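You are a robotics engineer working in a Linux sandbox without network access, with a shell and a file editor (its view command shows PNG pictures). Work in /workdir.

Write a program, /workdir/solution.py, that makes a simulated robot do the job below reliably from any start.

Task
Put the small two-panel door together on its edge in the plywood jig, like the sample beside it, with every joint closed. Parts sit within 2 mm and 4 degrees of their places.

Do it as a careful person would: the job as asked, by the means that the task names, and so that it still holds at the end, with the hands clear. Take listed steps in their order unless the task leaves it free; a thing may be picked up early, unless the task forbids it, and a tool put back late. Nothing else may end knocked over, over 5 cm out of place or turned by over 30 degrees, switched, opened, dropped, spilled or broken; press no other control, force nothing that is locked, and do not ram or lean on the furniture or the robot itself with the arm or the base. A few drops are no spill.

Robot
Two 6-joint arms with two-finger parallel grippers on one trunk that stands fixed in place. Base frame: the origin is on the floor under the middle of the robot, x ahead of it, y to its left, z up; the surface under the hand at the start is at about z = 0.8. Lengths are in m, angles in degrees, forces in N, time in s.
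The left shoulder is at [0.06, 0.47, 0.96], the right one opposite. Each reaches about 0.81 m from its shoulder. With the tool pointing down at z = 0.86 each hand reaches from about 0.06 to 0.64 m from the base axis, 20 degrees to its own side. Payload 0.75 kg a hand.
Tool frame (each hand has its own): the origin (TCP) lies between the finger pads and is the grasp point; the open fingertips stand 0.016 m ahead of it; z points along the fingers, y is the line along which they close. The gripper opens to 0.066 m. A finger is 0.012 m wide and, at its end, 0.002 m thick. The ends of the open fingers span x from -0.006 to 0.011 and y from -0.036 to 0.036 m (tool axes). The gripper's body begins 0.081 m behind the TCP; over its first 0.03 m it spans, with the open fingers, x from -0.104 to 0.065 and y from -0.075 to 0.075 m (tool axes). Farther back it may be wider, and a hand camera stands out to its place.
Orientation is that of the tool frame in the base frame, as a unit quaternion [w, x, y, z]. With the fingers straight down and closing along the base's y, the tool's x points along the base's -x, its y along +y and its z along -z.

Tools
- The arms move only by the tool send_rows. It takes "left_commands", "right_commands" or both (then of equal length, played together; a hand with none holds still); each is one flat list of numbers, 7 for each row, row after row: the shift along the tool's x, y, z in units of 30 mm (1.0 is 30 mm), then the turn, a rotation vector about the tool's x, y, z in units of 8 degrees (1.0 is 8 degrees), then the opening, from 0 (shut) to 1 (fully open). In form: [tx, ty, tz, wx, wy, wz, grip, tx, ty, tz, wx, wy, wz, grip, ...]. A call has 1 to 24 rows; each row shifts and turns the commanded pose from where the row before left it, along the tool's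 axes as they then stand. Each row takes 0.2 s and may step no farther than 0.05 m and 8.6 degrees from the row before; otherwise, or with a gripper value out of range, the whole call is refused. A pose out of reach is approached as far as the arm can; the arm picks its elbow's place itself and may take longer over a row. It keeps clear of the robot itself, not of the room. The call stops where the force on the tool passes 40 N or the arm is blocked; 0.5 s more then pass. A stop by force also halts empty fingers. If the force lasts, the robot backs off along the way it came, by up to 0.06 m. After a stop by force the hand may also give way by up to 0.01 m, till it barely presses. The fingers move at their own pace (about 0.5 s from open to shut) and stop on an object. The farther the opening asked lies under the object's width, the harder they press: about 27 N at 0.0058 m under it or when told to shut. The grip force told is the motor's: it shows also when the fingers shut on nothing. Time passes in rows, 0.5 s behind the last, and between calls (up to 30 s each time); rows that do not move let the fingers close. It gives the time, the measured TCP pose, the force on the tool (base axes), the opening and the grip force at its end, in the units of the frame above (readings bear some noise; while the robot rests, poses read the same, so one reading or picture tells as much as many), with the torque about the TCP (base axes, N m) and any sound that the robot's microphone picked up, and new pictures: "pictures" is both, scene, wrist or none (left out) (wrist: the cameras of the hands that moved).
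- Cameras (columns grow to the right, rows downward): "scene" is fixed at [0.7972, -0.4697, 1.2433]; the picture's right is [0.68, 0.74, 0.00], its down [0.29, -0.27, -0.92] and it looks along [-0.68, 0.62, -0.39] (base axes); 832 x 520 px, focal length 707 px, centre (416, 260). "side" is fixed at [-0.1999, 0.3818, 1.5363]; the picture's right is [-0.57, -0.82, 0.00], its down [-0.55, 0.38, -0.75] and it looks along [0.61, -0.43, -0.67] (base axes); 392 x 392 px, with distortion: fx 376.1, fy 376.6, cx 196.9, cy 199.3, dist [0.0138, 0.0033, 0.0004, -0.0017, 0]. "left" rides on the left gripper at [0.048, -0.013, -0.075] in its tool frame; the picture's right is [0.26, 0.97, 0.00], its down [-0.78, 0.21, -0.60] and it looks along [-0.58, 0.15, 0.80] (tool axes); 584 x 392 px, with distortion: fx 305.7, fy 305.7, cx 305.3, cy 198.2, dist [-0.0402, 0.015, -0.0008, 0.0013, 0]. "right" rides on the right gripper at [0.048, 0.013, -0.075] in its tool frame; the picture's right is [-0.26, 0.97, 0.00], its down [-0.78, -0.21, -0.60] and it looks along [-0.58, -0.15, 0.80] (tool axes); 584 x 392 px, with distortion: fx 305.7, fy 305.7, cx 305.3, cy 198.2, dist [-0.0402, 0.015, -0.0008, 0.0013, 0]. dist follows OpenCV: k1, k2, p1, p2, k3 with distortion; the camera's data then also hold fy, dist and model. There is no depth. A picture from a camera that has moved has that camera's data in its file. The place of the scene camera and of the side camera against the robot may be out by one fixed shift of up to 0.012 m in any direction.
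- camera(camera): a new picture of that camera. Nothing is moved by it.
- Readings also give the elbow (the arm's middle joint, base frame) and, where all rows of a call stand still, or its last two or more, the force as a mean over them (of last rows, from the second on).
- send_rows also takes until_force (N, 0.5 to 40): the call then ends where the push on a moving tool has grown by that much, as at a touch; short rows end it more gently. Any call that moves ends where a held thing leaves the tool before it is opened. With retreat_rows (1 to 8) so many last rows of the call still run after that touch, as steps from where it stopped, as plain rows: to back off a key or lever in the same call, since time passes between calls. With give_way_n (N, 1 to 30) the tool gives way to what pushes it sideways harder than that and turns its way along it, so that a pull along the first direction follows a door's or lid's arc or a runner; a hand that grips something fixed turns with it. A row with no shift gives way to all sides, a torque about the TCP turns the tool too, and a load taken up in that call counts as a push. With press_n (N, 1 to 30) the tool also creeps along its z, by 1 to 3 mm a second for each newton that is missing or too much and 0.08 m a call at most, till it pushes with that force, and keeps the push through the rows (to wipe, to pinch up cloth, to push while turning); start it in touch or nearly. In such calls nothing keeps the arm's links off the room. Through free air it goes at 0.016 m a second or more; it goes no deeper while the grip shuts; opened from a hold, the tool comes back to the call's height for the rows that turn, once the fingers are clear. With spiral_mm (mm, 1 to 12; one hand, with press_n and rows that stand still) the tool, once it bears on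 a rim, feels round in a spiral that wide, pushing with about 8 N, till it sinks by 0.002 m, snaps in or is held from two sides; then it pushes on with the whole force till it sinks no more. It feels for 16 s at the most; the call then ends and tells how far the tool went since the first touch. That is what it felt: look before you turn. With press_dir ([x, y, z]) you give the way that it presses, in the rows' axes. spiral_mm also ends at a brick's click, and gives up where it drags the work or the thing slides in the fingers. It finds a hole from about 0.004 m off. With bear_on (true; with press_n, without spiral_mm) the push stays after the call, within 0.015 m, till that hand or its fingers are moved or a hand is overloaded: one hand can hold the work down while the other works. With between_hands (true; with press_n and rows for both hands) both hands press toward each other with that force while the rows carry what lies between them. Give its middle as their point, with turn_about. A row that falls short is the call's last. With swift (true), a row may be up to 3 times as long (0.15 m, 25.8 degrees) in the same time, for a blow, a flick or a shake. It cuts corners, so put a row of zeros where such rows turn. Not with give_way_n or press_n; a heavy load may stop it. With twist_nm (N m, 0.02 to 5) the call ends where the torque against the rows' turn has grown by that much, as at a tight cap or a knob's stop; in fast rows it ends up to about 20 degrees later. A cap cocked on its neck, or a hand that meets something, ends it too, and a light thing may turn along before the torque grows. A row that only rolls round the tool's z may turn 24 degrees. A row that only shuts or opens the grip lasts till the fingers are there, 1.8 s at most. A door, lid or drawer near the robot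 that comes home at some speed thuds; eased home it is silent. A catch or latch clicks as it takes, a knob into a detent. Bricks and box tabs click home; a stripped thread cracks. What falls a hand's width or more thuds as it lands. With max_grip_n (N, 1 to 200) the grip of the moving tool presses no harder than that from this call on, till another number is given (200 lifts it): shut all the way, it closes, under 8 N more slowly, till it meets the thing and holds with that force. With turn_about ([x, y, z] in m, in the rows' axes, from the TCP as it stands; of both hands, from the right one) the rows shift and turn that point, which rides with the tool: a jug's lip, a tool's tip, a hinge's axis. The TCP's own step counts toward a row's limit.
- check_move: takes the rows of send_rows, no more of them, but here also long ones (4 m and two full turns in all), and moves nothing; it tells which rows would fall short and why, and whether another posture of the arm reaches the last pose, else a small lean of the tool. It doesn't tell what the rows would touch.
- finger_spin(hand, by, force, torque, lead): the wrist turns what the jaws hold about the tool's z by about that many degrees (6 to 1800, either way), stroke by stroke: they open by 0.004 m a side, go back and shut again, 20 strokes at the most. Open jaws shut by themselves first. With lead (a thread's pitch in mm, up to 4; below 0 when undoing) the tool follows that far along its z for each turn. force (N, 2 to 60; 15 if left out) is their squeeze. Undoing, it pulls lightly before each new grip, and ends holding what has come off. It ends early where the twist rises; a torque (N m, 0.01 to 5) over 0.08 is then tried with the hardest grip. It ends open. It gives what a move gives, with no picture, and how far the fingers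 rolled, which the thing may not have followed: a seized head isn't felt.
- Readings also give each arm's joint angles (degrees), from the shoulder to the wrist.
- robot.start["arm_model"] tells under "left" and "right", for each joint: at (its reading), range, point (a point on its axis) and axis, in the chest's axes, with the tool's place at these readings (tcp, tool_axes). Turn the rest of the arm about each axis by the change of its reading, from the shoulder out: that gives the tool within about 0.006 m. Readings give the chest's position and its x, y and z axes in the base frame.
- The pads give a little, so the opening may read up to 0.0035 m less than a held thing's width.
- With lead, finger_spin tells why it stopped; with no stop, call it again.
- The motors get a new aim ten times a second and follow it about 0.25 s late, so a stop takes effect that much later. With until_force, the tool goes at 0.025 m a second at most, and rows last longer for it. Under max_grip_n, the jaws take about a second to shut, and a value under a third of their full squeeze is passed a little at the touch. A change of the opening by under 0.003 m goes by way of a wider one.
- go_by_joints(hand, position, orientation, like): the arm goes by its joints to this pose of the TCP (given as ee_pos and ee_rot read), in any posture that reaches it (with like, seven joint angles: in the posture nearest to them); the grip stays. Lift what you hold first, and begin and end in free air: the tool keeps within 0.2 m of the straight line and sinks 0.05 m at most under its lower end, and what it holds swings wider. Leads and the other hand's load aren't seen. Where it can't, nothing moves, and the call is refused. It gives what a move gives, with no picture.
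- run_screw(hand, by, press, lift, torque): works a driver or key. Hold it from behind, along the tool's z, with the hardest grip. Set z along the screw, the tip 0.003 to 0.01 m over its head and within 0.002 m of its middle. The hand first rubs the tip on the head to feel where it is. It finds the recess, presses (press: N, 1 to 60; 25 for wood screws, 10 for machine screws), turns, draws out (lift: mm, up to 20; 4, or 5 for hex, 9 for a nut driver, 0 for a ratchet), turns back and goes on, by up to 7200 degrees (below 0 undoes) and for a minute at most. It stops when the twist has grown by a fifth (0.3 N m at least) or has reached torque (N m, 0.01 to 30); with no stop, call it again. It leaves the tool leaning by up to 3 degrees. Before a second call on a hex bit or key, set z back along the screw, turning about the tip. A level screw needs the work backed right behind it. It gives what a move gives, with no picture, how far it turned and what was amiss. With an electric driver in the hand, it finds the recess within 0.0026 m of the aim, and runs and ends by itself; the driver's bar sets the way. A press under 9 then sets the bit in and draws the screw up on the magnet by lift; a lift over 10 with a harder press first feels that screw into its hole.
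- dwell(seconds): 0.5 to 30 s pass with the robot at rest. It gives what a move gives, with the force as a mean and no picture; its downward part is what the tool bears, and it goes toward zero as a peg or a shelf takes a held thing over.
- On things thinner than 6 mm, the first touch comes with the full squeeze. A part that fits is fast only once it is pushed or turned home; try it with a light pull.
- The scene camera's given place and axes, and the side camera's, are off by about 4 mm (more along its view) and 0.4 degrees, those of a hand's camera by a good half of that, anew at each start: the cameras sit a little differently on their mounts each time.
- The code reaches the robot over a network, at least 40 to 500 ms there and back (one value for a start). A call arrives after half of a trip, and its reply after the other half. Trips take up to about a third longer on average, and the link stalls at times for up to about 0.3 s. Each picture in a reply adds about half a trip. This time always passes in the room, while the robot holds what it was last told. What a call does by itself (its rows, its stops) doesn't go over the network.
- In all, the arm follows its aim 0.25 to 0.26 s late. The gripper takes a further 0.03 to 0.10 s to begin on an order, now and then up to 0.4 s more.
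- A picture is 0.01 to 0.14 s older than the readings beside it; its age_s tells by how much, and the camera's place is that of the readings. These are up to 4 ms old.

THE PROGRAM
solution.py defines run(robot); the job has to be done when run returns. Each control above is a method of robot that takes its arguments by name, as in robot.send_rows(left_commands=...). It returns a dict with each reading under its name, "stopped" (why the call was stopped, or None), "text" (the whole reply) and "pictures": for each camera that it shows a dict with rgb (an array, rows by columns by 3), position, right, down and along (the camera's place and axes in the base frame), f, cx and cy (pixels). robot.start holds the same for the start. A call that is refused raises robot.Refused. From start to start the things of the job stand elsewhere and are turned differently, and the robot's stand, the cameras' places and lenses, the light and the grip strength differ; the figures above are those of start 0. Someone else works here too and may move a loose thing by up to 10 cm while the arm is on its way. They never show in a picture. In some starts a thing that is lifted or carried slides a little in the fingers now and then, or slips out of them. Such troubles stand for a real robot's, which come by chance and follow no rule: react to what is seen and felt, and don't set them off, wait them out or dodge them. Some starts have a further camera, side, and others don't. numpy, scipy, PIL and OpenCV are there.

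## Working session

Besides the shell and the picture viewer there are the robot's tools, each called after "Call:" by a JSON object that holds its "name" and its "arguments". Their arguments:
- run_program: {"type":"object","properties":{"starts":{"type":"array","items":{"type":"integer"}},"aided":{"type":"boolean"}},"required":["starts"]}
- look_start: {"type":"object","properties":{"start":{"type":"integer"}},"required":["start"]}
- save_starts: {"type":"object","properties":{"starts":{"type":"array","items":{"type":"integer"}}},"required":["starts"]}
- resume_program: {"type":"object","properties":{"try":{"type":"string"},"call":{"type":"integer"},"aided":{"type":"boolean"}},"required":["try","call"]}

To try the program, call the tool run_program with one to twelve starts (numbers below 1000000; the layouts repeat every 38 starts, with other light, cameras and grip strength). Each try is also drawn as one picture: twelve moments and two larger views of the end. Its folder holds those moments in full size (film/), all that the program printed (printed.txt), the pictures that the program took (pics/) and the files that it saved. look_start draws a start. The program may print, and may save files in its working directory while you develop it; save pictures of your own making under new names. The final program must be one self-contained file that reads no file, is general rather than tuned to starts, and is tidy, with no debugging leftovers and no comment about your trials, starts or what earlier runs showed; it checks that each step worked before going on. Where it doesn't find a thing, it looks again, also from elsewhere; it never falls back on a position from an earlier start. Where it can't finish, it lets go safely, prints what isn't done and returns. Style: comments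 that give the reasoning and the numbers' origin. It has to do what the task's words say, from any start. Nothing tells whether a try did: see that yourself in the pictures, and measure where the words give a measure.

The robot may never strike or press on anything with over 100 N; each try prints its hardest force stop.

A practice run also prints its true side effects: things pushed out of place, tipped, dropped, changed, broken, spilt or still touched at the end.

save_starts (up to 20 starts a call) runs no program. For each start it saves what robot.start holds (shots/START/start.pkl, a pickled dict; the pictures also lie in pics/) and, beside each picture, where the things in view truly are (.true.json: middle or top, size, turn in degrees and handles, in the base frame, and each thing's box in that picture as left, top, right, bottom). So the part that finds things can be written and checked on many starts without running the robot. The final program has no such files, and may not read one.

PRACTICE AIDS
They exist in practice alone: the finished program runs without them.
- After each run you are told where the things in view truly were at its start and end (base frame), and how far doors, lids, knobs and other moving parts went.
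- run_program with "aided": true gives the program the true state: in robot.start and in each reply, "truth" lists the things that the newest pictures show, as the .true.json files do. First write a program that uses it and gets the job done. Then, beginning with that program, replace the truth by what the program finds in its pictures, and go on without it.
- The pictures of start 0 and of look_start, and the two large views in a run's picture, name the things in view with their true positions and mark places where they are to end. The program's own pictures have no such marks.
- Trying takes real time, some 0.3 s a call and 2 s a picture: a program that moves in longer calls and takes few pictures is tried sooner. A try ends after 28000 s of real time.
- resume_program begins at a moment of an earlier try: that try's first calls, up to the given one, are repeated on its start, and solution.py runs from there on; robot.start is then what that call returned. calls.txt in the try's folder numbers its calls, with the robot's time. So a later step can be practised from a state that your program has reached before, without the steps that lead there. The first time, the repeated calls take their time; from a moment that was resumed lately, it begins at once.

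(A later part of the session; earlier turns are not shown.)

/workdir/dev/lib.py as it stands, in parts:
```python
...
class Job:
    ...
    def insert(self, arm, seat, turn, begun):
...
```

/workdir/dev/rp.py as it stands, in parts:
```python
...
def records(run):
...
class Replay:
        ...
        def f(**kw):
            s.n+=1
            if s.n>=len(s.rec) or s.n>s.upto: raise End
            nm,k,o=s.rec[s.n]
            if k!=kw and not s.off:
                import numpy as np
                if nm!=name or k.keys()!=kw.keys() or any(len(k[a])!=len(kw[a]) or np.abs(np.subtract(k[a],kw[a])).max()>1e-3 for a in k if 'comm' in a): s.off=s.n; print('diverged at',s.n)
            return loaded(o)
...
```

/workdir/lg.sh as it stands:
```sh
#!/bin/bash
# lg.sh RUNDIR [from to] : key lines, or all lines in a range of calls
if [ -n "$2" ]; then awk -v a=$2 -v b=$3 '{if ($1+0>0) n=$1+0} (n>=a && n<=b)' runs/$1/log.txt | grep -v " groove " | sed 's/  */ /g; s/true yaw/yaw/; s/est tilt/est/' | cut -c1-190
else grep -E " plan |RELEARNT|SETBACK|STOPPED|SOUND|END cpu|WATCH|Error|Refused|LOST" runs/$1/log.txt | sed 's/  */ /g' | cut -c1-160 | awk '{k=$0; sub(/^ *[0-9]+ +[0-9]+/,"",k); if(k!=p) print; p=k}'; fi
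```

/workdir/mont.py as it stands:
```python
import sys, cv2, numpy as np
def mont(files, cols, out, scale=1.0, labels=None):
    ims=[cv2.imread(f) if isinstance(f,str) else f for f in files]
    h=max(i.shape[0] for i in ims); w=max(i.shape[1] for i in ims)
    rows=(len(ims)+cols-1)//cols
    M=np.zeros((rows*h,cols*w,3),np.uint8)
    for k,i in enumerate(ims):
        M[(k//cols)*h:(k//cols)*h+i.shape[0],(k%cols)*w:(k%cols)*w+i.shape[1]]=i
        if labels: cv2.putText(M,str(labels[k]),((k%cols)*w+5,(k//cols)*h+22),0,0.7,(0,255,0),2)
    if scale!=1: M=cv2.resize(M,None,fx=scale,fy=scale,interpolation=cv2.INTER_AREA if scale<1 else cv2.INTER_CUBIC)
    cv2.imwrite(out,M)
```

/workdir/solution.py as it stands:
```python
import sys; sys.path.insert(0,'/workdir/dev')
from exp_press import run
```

```bash
cd /workdir/dev; python - <<'EOF'
from rp import *
last=None
for n,(nm,kw,o) in enumerate(records('026_start1135')):
    for t in o.get('truth') or []:
        if 'slat' in t['name']:
            c=[round(v,3) for v in t['centre']]
            if c!=last: print(n,o.get('t'),c,t['yaw'],o.get('right_ee_pos'))
            last=c; ln=n
EOF
cd ..; ./lg.sh 026_start1135 | head -30; ./lg.sh 026_start1117 219 300 | cut -c1-170 | head -120
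```

```text
0 0.0 [0.559, -0.545, 0.828] -90.0 [0.3735, -0.1853, 1.018]
66 214.8 [0.559, -0.546, 0.842] -89.0 [0.4798, -0.3266, 0.8627]
67 220.2 [0.546, -0.55, 0.828] -85.0 [0.393, -0.338, 1.0712]
 15 64 plan bottom stile stile#33 3.55 right [] [stile#33] 
 35 117 plan cross rail rail#36 1.08 right [] [] 
 59 189 plan right rail rail#37 1.85 right [] [] 
 76 240 plan left rail rail#35 4.60 right [] [] 
113 342 plan left panel panel#39 0.93 left [] [] 
124 382 track rail#35 0.00/0.00/0.00 LOST col 1.00 at [112.37 -0.43 96.54] rv [ 0.27 -0.55 -179.99] ERR [ 0.37 0.57 -0.46] true yaw -90.0 tilt 180 est tilt 0.4
138 411 plan right panel panel#38 3.74 left [] [] 
158 476 track panel#38 0.00 LOST col 0.82 at [172.19 113.62 216.11] rv [-92.71 83.09 -73.72] ERR [0.19 0.62 0.11] true yaw 179.0 tilt 111 est tilt 110.1
178 523 plan top stile stile#34 0.23 right [] [] 
188 561 plan DROP stile#34 [-42.91 -64.62 162.47] 
189 562 SOUND [heard: thud] 
190 563 SETBACK dropped on purpose 
204 620 plan drag stile#34 right [ 2.69 -9.8 0. ] [-0.26 0.2 -0.95] [ 27.55 -6.32 -34.46] 
214 654 plan drag stile#34 right [-2.45 -0.14 0. ] [-0.21 0.23 -0.95] [ 2.53 -5.39 -34.71] 
224 676 plan drag stile#34 right [ -3.35 -16.9 0. ] [-0.23 0.19 -0.95] [ 0.9 -5.41 -34.04] 
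233 698 plan top stile stile#34 3.08 right [] [] 
259 777 END cpu 90.69 
219 692 track stile#33 0.41/0.81/0.38 col 0.95 at [-67.49 -58.53 17.55] rv [-179.63 0.53 -0.39] ERR [-25.49 0.47 0.55] yaw 90.0 tilt 180 est 179.6
219 692 plan top stile stile#33 3.97 right [] [] 
223 707 track stile#33 0.66/0.71/0.71 col 0.89 at [-67.19 -58.31 17.36] rv [-178.96 0.27 -0.1 ] ERR [-25.19 0.69 0.36] yaw 90.0 tilt 180 est 179.0
225 712 grasp stile#33 right [ 1.66 -0.08 0.49] [-0.01 0.61 -0.79] [[-45. 0. -11.]] 18.00 
227 715 track stile#33 0.80/0.81/0.81 col 0.92 at [-71.29 -57.21 53.75] rv [-179.12 -0.28 6.51] ERR [-27.29 -0.21 1.75] yaw 90.0 tilt 176 est 175.8
227 715 deliver right [top stile] [0.18 inf] 
229 722 track rail#35 0.81/0.80/0.78 col 0.93 at [-113.19 -0.57 97.3 ] rv [-180. 0.31 -0.35] ERR [-0.19 0.43 0.3 ] yaw 90.0 tilt 0 est 179.8
229 722 track rail#36 0.78/0.82/0.83 col 1.00 at [-0.22 -0.07 97.05] rv [ 0.07 179.97 0.33] ERR [-0.22 -0.07 0.05] yaw -90.0 tilt 180 est 179.8
229 722 track rail#37 0.94 col 1.00 at [112.35 -0.23 97.22] rv [ 0.76 179.93 -0.05] ERR [ 0.35 -0.23 0.22] yaw -90.0 tilt 180 est 179.9
229 722 track stile#33 0.83/0.82/0.82 col 0.96 at [ -1.51 -0.44 195.03] rv [-179.52 -0.67 9.7 ] ERR [-27.51 0.56 3.03] yaw 90.0 tilt 174 est 173.8
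229 722 see stile#33 [ 0.76 -2.3 42.6 -0.48 -3.61 18.47] 1.25 
230 729 observer 4.37 150 [-194.78 -4.42 20.91] 
231 730 track rail#35 0.90 col 0.98 at [-113.19 -0.44 97.34] rv [-179.93 0.07 -0.26] ERR [-0.19 0.56 0.34] yaw 90.0 tilt 0 est 179.8
231 730 track rail#36 0.69/0.68/0.82 col 1.00 at [-0.43 -0.09 97.95] rv [ 0.37 179.93 -1.12] ERR [-0.43 -0.09 0.95] yaw -90.0 tilt 180 est 179.3
231 730 track rail#37 0.91 col 1.00 at [112.34 -0.05 97.41] rv [ -0.4 -179.96 0.21] ERR [ 0.34 -0.05 0.41] yaw -90.0 tilt 180 est 179.9
231 730 track stile#33 0.81/0.81/0.82 col 0.96 at [ -1.89 -0.36 194.89] rv [-179.4 -0.66 9.97] ERR [-27.89 -0.36 2.89] yaw 90.0 tilt 174 est 173.6
231 730 see stile#33 [ 0.66 -2.69 42.8 -0.58 -4.08 17.99] 1.28 
235 740 peck stile#33 19.00 1.20 0.73 [3.19 2.28] -5.37 
237 744 push stile#33 2.54 [-0.24 0.73 8.9 0.46 0.72 11.34] 1 
239 749 push stile#33 2.62 [ 0.38 0.85 9.08 0.68 0.83 11.79] 2 
241 754 push stile#33 2.69 [ 0.16 0.45 8.79 0.02 0.43 11.68] 3 
242 755 track rail#35 0.84/0.90/0.89 col 0.96 at [-113.24 -0.56 97.32] rv [-179.91 -0.04 -0.18] ERR [-0.24 0.44 0.32] yaw 90.0 tilt 0 est 179.8
242 755 track rail#36 0.77/0.77/0.79 col 1.00 at [-0.56 -0.21 97.92] rv [ 0.15 180. -1.07] ERR [ 0.44 -0.21 0.92] yaw -90.0 tilt 180 est 179.3
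242 755 track rail#37 0.96 col 1.00 at [112.36 0.11 97.51] rv [ -0.23 -179.88 0.39] ERR [0.36 0.11 0.51] yaw -90.0 tilt 180 est 179.7
242 755 track stile#33 0.78/0.77/0.76 col 0.95 at [ -2.96 -0.04 175.83] rv [179.97 0.52 2.49] ERR [-30.96 -0.04 -0.17] yaw 90.0 tilt 178 est 178.4
242 755 see stile#33 [ 0.22 -1.99 8.14 -0.6 -2.08 14.34] 0.60 
244 760 track rail#35 0.82/0.84/0.92 col 1.00 at [-113.31 -0.75 97.4 ] rv [-179.7 0.28 -0.41] ERR [-0.31 0.25 0.4 ] yaw 90.0 tilt 0 est 179.6
244 760 track rail#36 0.84/0.71/0.68 col 1.00 at [-0.56 -0.3 97.82] rv [ 0. -179.8 0.94] ERR [-0.56 -0.3 0.82] yaw -90.0 tilt 180 est 179.4
244 760 track rail#37 0.93 col 1.00 at [112.42 0.13 97.61] rv [ 0.04 179.98 -0.04] ERR [0.42 0.13 0.61] yaw -90.0 tilt 180 est 180.0
244 760 track stile#33 0.83/0.83/0.83 col 0.96 at [ -3.81 1.4 190.79] rv [-179.95 -0.57 -2.16] ERR [-30.81 0.4 -0.21] yaw 90.0 tilt 179 est 178.6
244 760 see stile#33 [-1.18 -2.92 23.51 -2.1 -2.99 28.88] 1.18 
247 768 peck stile#33 19.00 0.90 0.66 [3.86 3.73] -5.59 
249 772 push stile#33 2.78 [ 0.39 0.95 9. 0.16 0.93 12.23] 1 
251 777 push stile#33 2.91 [-0.45 1.25 9.67 -0.97 1.24 11.77] 2 
253 782 push stile#33 2.93 [ 0.1 1.82 9.54 -0.02 1.81 11.3 ] 3 
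254 783 track rail#35 0.87 col 0.97 at [-113.44 -0.94 97.47] rv [-179.61 0.54 -0.45] ERR [-0.44 0.06 0.47] yaw 90.0 tilt 0 est 179.5
254 783 track rail#36 0.85 col 1.00 at [-0.6 -0.34 97.85] rv [ 0.22 -179.71 0.84] ERR [-0.6 -0.34 0.85] yaw -90.0 tilt 180 est 179.4
254 783 track rail#37 0.89 col 1.00 at [112.4 -0.05 97.61] rv [ 0.09 179.97 0.02] ERR [ 0.4 -0.05 0.61] yaw -90.0 tilt 180 est 180.0
254 783 track stile#33 0.74/0.74/0.74 col 0.96 at [ 1.39 -0.02 175.94] rv [179.52 0.25 2.01] ERR [-30.61 -0.02 -0.06] yaw 90.0 tilt 179 est 178.6
254 783 see stile#33 [-0.01 2.24 8.84 -0.16 2.19 13.86] 1.56 
256 788 track rail#35 0.86 col 1.00 at [-113.44 -0.9 97.43] rv [-179.69 0.54 -0.3 ] ERR [-0.44 0.1 0.43] yaw 90.0 tilt 0 est 179.6
256 788 track rail#36 0.81/0.79/0.75 col 1.00 at [-0.65 -0.58 97.73] rv [ 0.32 -179.57 0.13] ERR [-0.65 -0.58 0.73] yaw -90.0 tilt 180 est 179.6
256 788 track rail#37 0.86 col 1.00 at [112.43 0.02 97.67] rv [ 0.07 179.94 0.09] ERR [0.43 0.02 0.67] yaw -90.0 tilt 180 est 179.9
256 788 track stile#33 0.83/0.85/0.84 col 0.96 at [ 0.23 1.05 191.02] rv [179.4 0.26 1.43] ERR [-30.77 0.05 0.02] yaw 90.0 tilt 179 est 178.9
256 788 see stile#33 [-1.04 0.96 24.64 -1.19 0.93 28.2 ] 1.85 
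257 792 observer 3.66 150 [-232.18 84.03 26.95] 
258 794 track rail#35 0.80/0.79/0.80 col 1.00 at [-113.47 -0.81 97.67] rv [-179.65 0.43 -0.63] ERR [-0.47 0.19 0.67] yaw 90.0 tilt 0 est 179.5
258 794 track rail#36 0.84/0.84/0.84 col 1.00 at [-0.73 -0.61 97.71] rv [ 0.34 -179.85 -0.13] ERR [-0.73 -0.61 0.71] yaw -90.0 tilt 180 est 179.8
258 794 track rail#37 0.87 col 0.98 at [112.55 0.05 97.68] rv [ -0.17 -179.88 -0.07] ERR [0.55 0.05 0.68] yaw -90.0 tilt 180 est 179.9
258 794 track stile#33 0.77/0.76/0.77 col 0.94 at [ -5.62 1.07 191.95] rv [179.34 0.25 1.57] ERR [-36.62 0.07 -0.05] yaw 90.0 tilt 179 est 178.8
258 794 see stile#33 [-1.02 -4.86 25.39 -1.16 -4.89 29.32] 0.55 
261 801 peck stile#33 19.00 0.90 0.73 [5.11 4.92] -6.11 
263 805 push stile#33 2.97 [ 0.48 0.23 9.11 0.79 0.21 12.13] 1 
265 810 push stile#33 2.75 [ 0.87 1.43 9.21 1.69 1.41 12.47] 2 
267 815 push stile#33 2.79 [ 0.51 1.23 8.98 1.08 1.2 12.4 ] 3 
268 816 track rail#35 0.90 col 1.00 at [-113.46 -0.93 97.83] rv [-179.41 0.75 -0.9 ] ERR [-0.46 0.07 0.83] yaw 90.0 tilt 0 est 179.2
268 816 track rail#36 0.84/0.83/0.83 col 1.00 at [-0.42 -0.98 97.75] rv [ 0.17 -179.66 -0.6 ] ERR [-0.42 0.02 0.75] yaw -90.0 tilt 180 est 179.5
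268 816 track rail#37 0.83/0.83/0.86 col 0.97 at [112.56 -0.25 97.74] rv [ -0.05 -179.93 -0.1 ] ERR [0.56 0.75 0.74] yaw -90.0 tilt 180 est 179.9
268 816 track stile#33 0.76/0.77/0.77 col 0.97 at [ -0.01 -0.74 176.03] rv [178.45 0.11 2.8 ] ERR [-37.01 0.26 -0.97] yaw 90.0 tilt 178 est 177.6
268 816 see stile#33 [ 0.89 1.04 7.94 1.04 0.93 14.96] 0.62 
269 820 SETBACK the stile does not go in 
272 832 track stile#33 0.92 col 0.99 at [-227.57 130.17 178.5 ] rv [112.34 60.54 -82.13] ERR [ -6.57 -11.83 34.5 ] yaw 153.0 tilt 110 est 109.3
272 832 deliver right [top stile] [0.25 inf] 
274 839 track rail#35 0.82/0.93/0.93 col 1.00 at [-113.5 -0.94 97.9 ] rv [-179.43 1.18 -1.07] ERR [-0.5 0.06 0.9 ] yaw 90.0 tilt 0 est 179.1
274 839 track rail#36 0.85/0.85/0.93 col 1.00 at [-0.59 -1.05 97.7 ] rv [ 0.14 -179.88 -0.67] ERR [-0.59 -0.05 0.7 ] yaw -90.0 tilt 180 est 179.6
274 839 track rail#37 0.82/0.82/0.93 col 1.00 at [112.64 -0.15 97.77] rv [ -0.37 -179.99 -0.16] ERR [0.64 0.85 0.77] yaw -90.0 tilt 180 est 179.9
274 839 track stile#33 0.83/0.83/0.67 col 0.94 at [ -0.72 0.43 202.06] rv [179.92 0.23 0.51] ERR [-36.72 0.43 0.06] yaw 90.0 tilt 180 est 179.7
274 839 see stile#33 [-0.61 -0.17 36.83 -0.67 -0.18 38.1 ] 1.40 
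276 848 observer 4.25 150 [151.93 148.76 43.42] 
277 849 track rail#35 0.87 col 0.99 at [-113.37 -0.86 98. ] rv [-179.7 0.83 -0.69] ERR [-0.37 0.14 1. ] yaw 90.0 tilt 0 est 179.5
277 849 track rail#36 0.88 col 1.00 at [-0.4 -0.92 97.63] rv [ -0.04 -179.85 -0.6 ] ERR [-0.4 0.08 0.63] yaw -90.0 tilt 180 est 179.6
277 849 track rail#37 0.74/0.73/0.78 col 1.00 at [112.67 -0.05 97.8 ] rv [ -0.27 -179.91 -0.16] ERR [0.67 0.95 0.8 ] yaw -90.0 tilt 180 est 179.9
277 849 track stile#33 0.77/0.77/0.77 col 0.95 at [ -0.72 0.16 203.62] rv [179.72 0.24 0.63] ERR [-37.72 1.16 -0.38] yaw 90.0 tilt 180 est 179.5
277 849 see stile#33 [-0.25 -0.16 38.23 -0.35 -0.16 39.81] 0.45 
280 857 peck stile#33 19.00 0.90 0.34 [4.86 4.66] -5.35 
282 861 push stile#33 2.38 [-0.25 1.02 8.94 -1.11 1. 11.65] 1 
284 866 push stile#33 2.45 [-0.68 1.64 8.58 -0.6 1.62 11.94] 2 
286 871 push stile#33 2.12 [-0.55 1.73 8.41 0.08 1.7 12.15] 3 
287 872 track rail#35 0.83/0.86/0.86 col 0.99 at [-113.39 -0.91 98.07] rv [-179.74 0.57 -0.59] ERR [-0.39 0.09 1.07] yaw 90.0 tilt 0 est 179.5
287 872 track rail#36 0.96 col 1.00 at [-0.37 -0.75 97.77] rv [ -0.05 -179.79 -0.46] ERR [-0.37 -0.75 0.77] yaw -90.0 tilt 180 est 179.6
287 872 track rail#37 0.76/0.73/0.73 col 1.00 at [112.75 -0.16 97.81] rv [ -0.12 -179.9 -0. ] ERR [-0.25 -0.16 0.81] yaw -90.0 tilt 180 est 179.9
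287 872 track stile#33 0.82/0.84/0.84 col 0.95 at [ 1.27 0.34 175.82] rv [179.3 -0.04 3.23] ERR [-37.73 0.34 -1.18] yaw 90.0 tilt 178 est 177.8
287 872 see stile#33 [-0.66 2.41 7.2 -0.09 2.27 15.27] 1.12 
289 878 track rail#35 0.87 col 1.00 at [-113.3 -0.79 98.13] rv [-179.95 0.19 -0.08] ERR [-0.3 0.21 1.13] yaw 90.0 tilt 0 est 179.9
289 878 track rail#36 0.90 col 1.00 at [-0.39 -0.55 97.67] rv [ -0.16 -179.84 -0.23] ERR [-0.39 -0.55 0.67] yaw -90.0 tilt 180 est 179.8
289 878 track rail#37 0.75/0.75/0.77 col 1.00 at [112.77 -0.13 97.83] rv [ -0.17 -179.88 -0. ] ERR [-0.23 -0.13 0.83] yaw -90.0 tilt 180 est 179.9
289 878 track stile#33 0.76/0.76/0.82 col 0.92 at [ 17.65 1.09 193.73] rv [179.18 -0. 3.24] ERR [-20.35 0.09 -0.27] yaw 90.0 tilt 178 est 177.8
289 878 see stile#33 [-1.37 18.79 25.09 -0.91 18.65 33.2 ] 0.86 
294 888 peck stile#33 19.00 inf 1.30 [5.3 5.93] -1.94 
296 892 track rail#35 0.82/0.87/0.88 col 0.99 at [-113.17 -0.73 98.22] rv [-179.97 -0.19 -0.04] ERR [-0.17 0.27 1.22] yaw 90.0 tilt 0 est 180.0
296 892 track rail#36 0.89 col 1.00 at [-0.31 -0.39 97.75] rv [ 0.4 179.98 -0.21] ERR [-0.31 -0.39 0.75] yaw -90.0 tilt 180 est 179.9
296 892 track rail#37 0.71/0.70/0.75 col 1.00 at [112.86 0.03 97.8 ] rv [ -0.2 -179.86 -0.18] ERR [-0.14 0.03 0.8 ] yaw -90.0 tilt 180 est 179.8
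296 892 track stile#33 0.89 col 0.95 at [ 0.09 0.31 187.08] rv [-179.51 -0.18 3.29] ERR [-19.91 0.31 1.08] yaw 90.0 tilt 178 est 177.9
296 892 see stile#33 [-0.68 -0.04 26.59 -0.66 -0.19 18.39] 1.34 
298 902 observer 3.42 150 [-147.81 -84.9 57.56] 
299 903 track rail#35 0.78/0.77/0.77 col 1.00 at [-113.15 -0.64 98.22] rv [179.93 0.12 -0.04] ERR [-0.15 0.36 1.22] yaw 90.0 tilt 0 est 179.9
299 903 track rail#36 0.83/0.85/0.86 col 1.00 at [-0.14 -0.33 97.85] rv [ -0.72 -180. 0.19] ERR [-0.14 -0.33 0.85] yaw -90.0 tilt 180 est 179.9
299 903 track rail#37 0.81/0.81/0.81 col 1.00 at [112.77 0.01 97.73] rv [ -0.11 -179.89 -0.22] ERR [-0.23 0.01 0.73] yaw -90.0 tilt 180 est 179.8
299 903 track stile#33 0.86 col 0.96 at [ 0.22 0.83 188.51] rv [-179.68 -0.35 3.35] ERR [-19.78 -0.17 1.51] yaw 90.0 tilt 178 est 177.8
299 903 see stile#33 [-0.96 0.08 28.09 -1.33 -0.08 19.75] 1.38 
```

```bash
cd /workdir/dev; python - <<'EOF'
from rp import *
import sys; sys.path.insert(0,'/workdir')
from mont import mont
R=records('026_start1135')
print([t for t in R[0][2]['truth'] if 'slat' in t['name']])
fs=[];ls=[]
for n in range(59,68):
    for c,p in R[n][2]['pictures'].items(): fs.append(p['file']); ls.append(f'{n}{c}')
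fs=[f for f,l in zip(fs,ls) if 'right' in l]+[R[k][2]['pictures']['right']['file'] for k in range(8,15) if 'right' in R[k][2]['pictures']][-2:]
mont(fs,2,'/workdir/v/a.png',1.2,[f[-13:] for f in fs])
import glob,os
for d in sorted(glob.glob('/workdir/runs/0[12]*/rec.pkl')):
    try: R=records(d.split('/')[-2])
    except Exception as e: continue
    cs=[(n,t['centre'],t['yaw']) for n,(_,_,o) in enumerate(R) for t in (o.get('truth') or []) if 'slat' in t['name']]
    if cs and max(abs(a-b) for _,c,_ in cs for a,b in zip(c,cs[0][1]))>.003: print(d,cs[0],cs[-1])
EOF
```

```text
[{'name': 'dyed maple slat', 'centre': [0.559, -0.545, 0.828], 'size': [0.54, 0.08, 0.012], 'yaw': -90.0, 'tilt': 0, 'foot_top_z': [0.822, 0.834]}]
/workdir/runs/017_start4/rec.pkl (2, [0.559, -0.595, 0.828], -90.0) (236, [0.552, -0.597, 0.828], -92.0)
/workdir/runs/023_start109/rec.pkl (2, [0.56, -0.545, 0.828], -89.0) (215, [0.565, -0.545, 0.828], -91.0)
/workdir/runs/023_start99/rec.pkl (11, [0.609, -0.495, 0.828], -90.0) (246, [0.604, -0.496, 0.828], -92.0)
/workdir/runs/024_start147/rec.pkl (2, [0.56, -0.545, 0.828], -89.0) (198, [0.557, -0.546, 0.828], -89.0)
/workdir/runs/026_start1135/rec.pkl (0, [0.559, -0.545, 0.828], -90.0) (259, [0.546, -0.55, 0.828], -85.0)
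```

View /workdir/v/a.png

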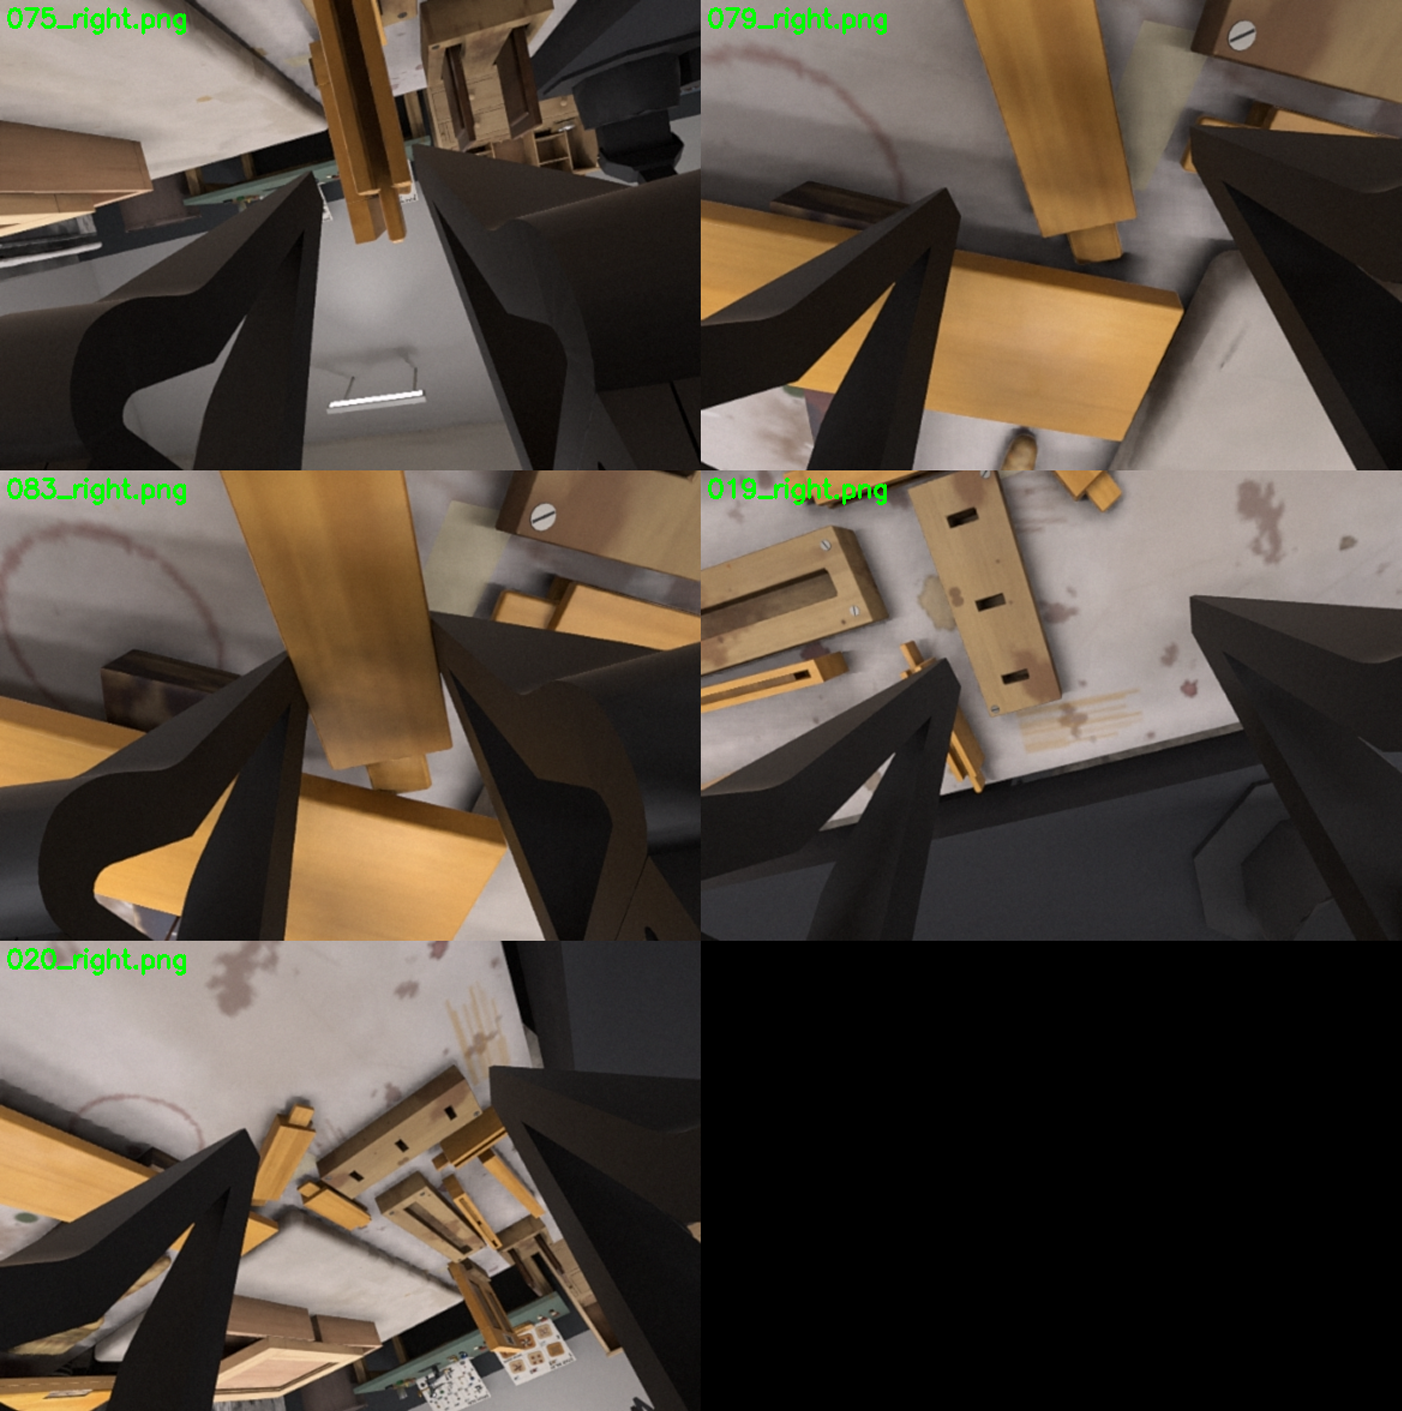

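```bash
cd /workdir && cp solution_fallback2.py solution.py && cp -r src src_bak_0935 && wc -l src/*.py && cat src/p8_grasp.py
```

```text
   253 src/p1_geometry.py
    90 src/p2_body.py
   349 src/p3_belief.py
   200 src/p4_arm.py
   232 src/p5_cell.py
   106 src/p6_survey.py
   186 src/p7_detect.py
   218 src/p8_grasp.py
   324 src/p9_hands.py
   377 src/pa_job.py
  2335 total


# --------------------------------------------------------------------------------------
# Choosing grasps
# --------------------------------------------------------------------------------------

# The fingers close in towards their tips, so the pads bear mainly on this patch.
PINCH = np.array([2.5, 0, 10]) * MM
PAD = np.array([(x, 0, z) for x in (-2, 2.5, 7) for z in (1, 6, 10, 14)]) * MM
# A hand comes and goes this far along its fingers, each of them this far off the part.
APPROACH, PLAY = 35 * MM, 4.5 * MM
# Enough to get a part out of its rack and over what lies on the bench.
LIFT = 45 * MM

# Tool poses in a part's axes, the part's width there, and a cost for a poor hold.
Grasps = collections.namedtuple("Grasps", "poses widths costs")


def joined(groups):
    return Grasps(*map(np.concatenate, zip(*groups)))


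def pinches(shape, places, step):
    """Grasps all round the closing axis, `step` degrees apart, at places (block, axis, x, y, z in mm)."""
    angles = np.arange(0, 360, step)[:, None] * DEG
    groups = []
    for block, axis, *points in places:
        half, closing = shape.bulk[block, 1], np.eye(3)[axis]
        for point, side in itertools.product(np.array(list(itertools.product(*points))) * MM, (closing, -closing)):
            across = np.roll(closing, 1)
            R = rot(angles * closing) @ np.c_[across, side, np.cross(across, side)]
            T = pose(R, point - R @ PINCH)
            borne = (np.abs(apply(T, PAD)) < half).all(-1).mean(-1)
            fingers, housing = (distance(apply(inverse(T), shape.skin), [(boxes, np.eye(4))]).min(-1)
                                for boxes in (gripper_boxes(2 * (half[axis] + MM)), HOUSING))
            # The part's weight turns it in the fingers the more, the farther off they hold.
            lever_cost = (np.linalg.norm(point) / (50 * MM)) ** 2 * (2 if shape is STILE else 0.3)
            good = (borne > 0.24) & (fingers > 0) & (housing > 7 * MM)
            costs = 3 * (1 - borne) ** 2 + lever_cost + np.exp(1 - housing / (7 * MM))
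            groups.append((T[good], np.full(good.sum(), 2 * half[axis]), costs[good]))
    return joined(groups)


def either_way(*lengths):
    return sorted({sign * length for length in lengths for sign in (1, -1)})


@functools.cache
def grasps(shape):
    """The ways to carry a part. A stile is so long that it has to be held near its middle."""
    ends = either_way(0, 20, 34, 43)
    if shape is STILE:
        places = [(0, 1, either_way(0, 10, 25, 45), [0], either_way(5, 11)),
                  (0, 2, either_way(0, 30), either_way(2), [0])]
    elif shape is PANEL:
        places = [(1, 1, either_way(0, 12, 24), [0], either_way(0, 30, 39))]
    else:
        places = [(0, 0, [0], either_way(0, 3, 6), ends), (0, 1, either_way(0, 10), [0], ends),
                  (1, 0, [0], [0], either_way(61))]
    return pinches(shape, places, 7.5)


def presses(part, rng):
    """Poses of the shut fingers just over a part, for dragging it; they need no room beside it."""
    count, eye = 4000, part.T[:3, 3] + EZ
    points = rng.uniform(-1, 1, (count, 3)) * (part.shape.bulk[0, 1] - 12 * MM).clip(0)
    rays, lean = apply(part.T, points) - eye, rng.normal(size=(count, 3)) * [20, 20, 0] * DEG
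    tips = eye + rays * cast(eye, rays, [(part.shape.bulk, part.T)])[0][:, None] + 2 * MM * EZ
    R = rot(lean) @ rot(rng.uniform(0, 2 * np.pi, (count, 1)) * EZ) @ rot(np.pi * EX)
    poses = inverse(part.T) @ pose(R, tips - R @ [PINCH[0], 0, FINGER[0, 0]])
    # Pressed off its middle, the part swings round as it follows.
    return Grasps(poses, np.zeros(count), np.linalg.norm(points, axis=1) / (40 * MM) + 4 * (lean ** 2).sum(1))


def posture_cost(Q):
    """Grows as the joints near the ends of their ranges; infinite beyond."""
    free = leeway(Q)
    return np.where(free > 0, np.exp(-np.abs(free) / (8 * DEG)) + 0.3 * Q[..., 3] ** 2, np.inf)


def reach_cost(cell, arm, part, tool, widths, rise, lenient=0):
    """The cost of holding the part with these tool poses, by the joints' and the hand's room.

    The hand has to come and go along its fingers, and to move the part upright by `rise`.
    """
    if not len(tool):
        return np.zeros(0)
    way = arm.reading_for(np.stack([tool, backed(tool, APPROACH), moved(tool, rise * EZ)], 1))
    cost = np.minimum(posture_cost(way), np.where(leeway(way) > -lenient * DEG, 3, np.inf)).max(1)
    cost[np.ptp(way, axis=1).max(1) > 50 * DEG] = np.inf
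    obstacles, room = cell.obstacles(part), np.full(len(tool), -np.inf)
    near = np.concatenate([apply(thing.T, thing.shape.skin) for thing in cell.parts + cell.fixtures
                           if thing is not part])
    near = near[((near > tool[:, :3, 3].min(0) - 0.13) & (near < tool[:, :3, 3].max(0) + 0.13)).all(1)]
    for width in np.unique(widths):
        k = np.flatnonzero(np.isfinite(cost) & (widths == width))
        # The fingertips may all but touch things; the rest of the hand keeps well off. Shut on
        # a panel, they are nearer together than the rails beside it are thick.
        tips = np.minimum(*[distance(apply(tool[k], finger_points(gap)), obstacles).min(-1) * weight
                            for gap, weight in ((width + 2 * PLAY, 1), (width, 2))])
        k, tips = k[tips > -lenient * MM], tips[tips > -lenient * MM]
        body = arm.clearance(way[k], HOUSING_SKIN, obstacles).min(-1) - 7 * MM
        k, tips, body = (values[body > -lenient * MM] for values in (k, tips, body))
        outline = [(gripper_boxes(width + 2 * PLAY), np.eye(4))]
        room[k] = np.minimum(tips, distance(apply(inverse(tool[k]), near), outline, 15 * MM).min(-1, initial=1))
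        cost[k] += 3 * np.exp(-room[k].clip(-3 * MM) / (2 * MM)) + 2 * np.exp(-body / (8 * MM))
    return np.where(room > -lenient * MM, cost, np.inf)


def holding_costs(cell, arm, part, choice, rise, lenient, shift=0):
    """The cost of each of these grasps where the part lies, or would lie after that shift."""
    return choice.costs + reach_cost(cell, arm, part, moved(part.T, shift) @ choice.poses, choice.widths, rise, lenient)


def in_reach(cell, part, lenient=0, shift=0):
    return any(np.isfinite(holding_costs(cell, arm, part, grasps(part.kind), LIFT, lenient, shift)).any()
               for arm in cell.arms)


def apart_cost(given, given_width, taking):
    """The cost of each grasp of `taking` beside the other hand's, as that stays and as it goes."""
    cost = np.zeros(len(taking.poses))
    giver = [(gripper_boxes(given_width + 2 * PLAY), backed(given, back)) for back in (0, APPROACH)]
    for width in np.unique(taking.widths):
        T = taking.poses[taking.widths == width]
        points = np.r_[gripper_points(width + 2 * PLAY), [[0, 0, -0.25]]]
        room = distance(np.concatenate([apply(backed(T, back), points) for back in (0, APPROACH)], 1), giver).min(1)
        cost[taking.widths == width] = np.where(room > 8 * MM, 4 * np.exp(-room / (12 * MM)), np.inf)
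    # Hands that come from the same side would have their forearms cross.
    return cost + np.where(taking.poses[:, :3, 2] @ given[:3, 2] < 0.4, 0, np.inf)


def cheapest(costs, count):
    k = np.argsort(costs)[:count]
    return k[np.isfinite(costs[k])]


def some(choice, costs, count, rng):
    """Up to `count` of the cheaper grasps, with these costs; chance keeps them varied."""
    k = cheapest(costs + rng.uniform(0, 1, len(costs)), count)
    return Grasps(choice.poses[k], choice.widths[k], costs[k])


def free_poses(cell, count):
    """Random poses for a part in the free air between the arms, over the bench."""
    x = cell.fixtures[0].T[0, 3]
    return pose(Rotation.random(count, cell.rng).as_matrix(),
                cell.rng.uniform((x - 0.13, -0.2, 0.93), (x + 0.01, 0.15, 1.1), (count, 3)))


def resting_place(cell, arm, part, G, width):
    """A free patch of the bench for a stile or rail in the grasp G: cost, tool pose and part's pose.

    A part that is held askew is let go leaning, with one edge on the bench.
    """
    count, rng, corners = 2500, cell.rng, part.shape.corners
    faces = CUBE[np.abs(CUBE[:, 2, part.shape.half.argmax()]) < 0.5]
    lying = cell.fixtures[0].T @ pose(
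        rot(rng.uniform(0, 2 * np.pi, (count, 1)) * EZ) @ faces[rng.integers(len(faces), size=count)],
        rng.uniform((-0.45, -0.06, 0), (0.2, 0.17, 0), (count, 3)))
    lying = moved(lying, (BENCH - apply(lying, corners)[..., 2].min(1))[:, None] * EZ)
    room = np.minimum(distance(apply(lying, part.shape.skin), cell.obstacles(part)[1:]).min(1),
                      cell.inland(apply(lying, corners)).min(1))
    lying, room = np.repeat(lying[room > 12 * MM], 3, 0), np.repeat(room[room > 12 * MM], 3)
    if not len(lying):
        return np.inf, None, None
    leaning = nudge(lying, rng.normal(size=(len(room), 6)) * [0, 0, 0, 1, 1, 0] * rng.choice([0, 8, 20], (len(room), 1)) * DEG)
    drop = BENCH - apply(leaning, corners)[..., 2].min(1)
    tool = moved(leaning, drop[:, None] * EZ) @ G
    # The hand has to get at it there with the door standing, too.
    with cell.keeping_off(SAMPLE.bulk):
        cost = reach_cost(cell, arm, part, tool, np.full(len(room), width), 40 * MM)
    cost += 4 * np.exp(-room / (20 * MM)) + drop / (4 * MM) + 3 * np.linalg.norm(lying[:, :2, 3] - (0.33, -0.1), axis=1)
    return cost.min(), tool[cost.argmin()], lying[cost.argmin()]


def drag_plan(cell, part):
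    """For a stile or rail that no hand can take up as it lies: how to draw it clear. Else None."""
    if part.kind is PANEL or in_reach(cell, part):
        return None
    choice, rng, shifts = presses(part, cell.rng), cell.rng, []
    holds = {arm: some(choice, holding_costs(cell, arm, part, choice, 0, 0), 200, rng) for arm in cell.arms}
    # Short ways are tried first; long ones lead along the jig, out from behind the door.
    for size in ((20, 20), (70, 70), (130, 25), (260, 20)):
        ways = rng.uniform(-1, 1, (200, 2)) * size * MM @ cell.fixtures[0].T[:3, :2].T
        X = apply(moved(part.T, np.linspace(0, 1, 12)[:, None, None] * ways), part.shape.skin)
        room = np.minimum(distance(X, cell.obstacles(part)[1:], 0.1), 3 * cell.inland(X)).min(-1)
        # A way is no tighter than its start, and ends as far from everything as may be.
        rank = rng.uniform(0, 0.2, len(ways)) * room[-1].max() - room[-1]
        shifts += list(ways[cheapest(np.where(room.min(0) > min(room[0, 0] - MM, 5 * MM), rank, np.inf), 7)])
    for lenient, shift in itertools.product((0,) if in_reach(cell, part, 2) else (0, 2), shifts):
        plans = []
        for arm, hold in holds.items():
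            cost = np.max([holding_costs(cell, arm, part, hold, 0, 1, share * shift) for share in np.linspace(0, 1, 5)], 0)
            plans += [(cost[k], arm, part, hold.poses[k], shift) for k in cheapest(cost, 1)]
        if plans and in_reach(cell, part, lenient, shift):
            return min(plans, key=lambda plan: plan[0])[1:]
    return None


def meeting(cell, giver, part, G):
    """Joint readings of the giver at which its mate can take the part with the grasp G."""
    taker, T = giver.mate, free_poses(cell, 12000)
    held = inverse(part.local)
    ways = [arm.reading_for(np.stack([T @ grasp, T @ backed(grasp, APPROACH)], 1))
            for arm, grasp in ((giver, held), (taker, G))]
    # Low and away from the jig, a part that slips does the least harm.
    cost = sum(posture_cost(way).max(1) + np.ptp(way, axis=1).max(1) for way in ways) \
        + 8 * T[:, 2, 3] + 8 * T[:, 0, 3] + 0.2 * np.abs(ways[0][:, 0] - giver.q).max(1)
    obstacles = cell.obstacles(part)
    for k in cheapest(cost, 300):
        (give, _), (take, _) = Q = ways[0][k], ways[1][k]
        if giver.clearance(Q[0], giver.points(), obstacles).min() > 25 * MM \
                and taker.clearance(Q[1], gripper_points(OPEN), obstacles).min() > 25 * MM \
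                and taker.clearance(take, HOUSING_SKIN, giver.solids(give)) > 15 * MM \
                and giver.clearance(give, HOUSING_SKIN, taker.solids(take)) > 15 * MM:
            return give
    return None
```

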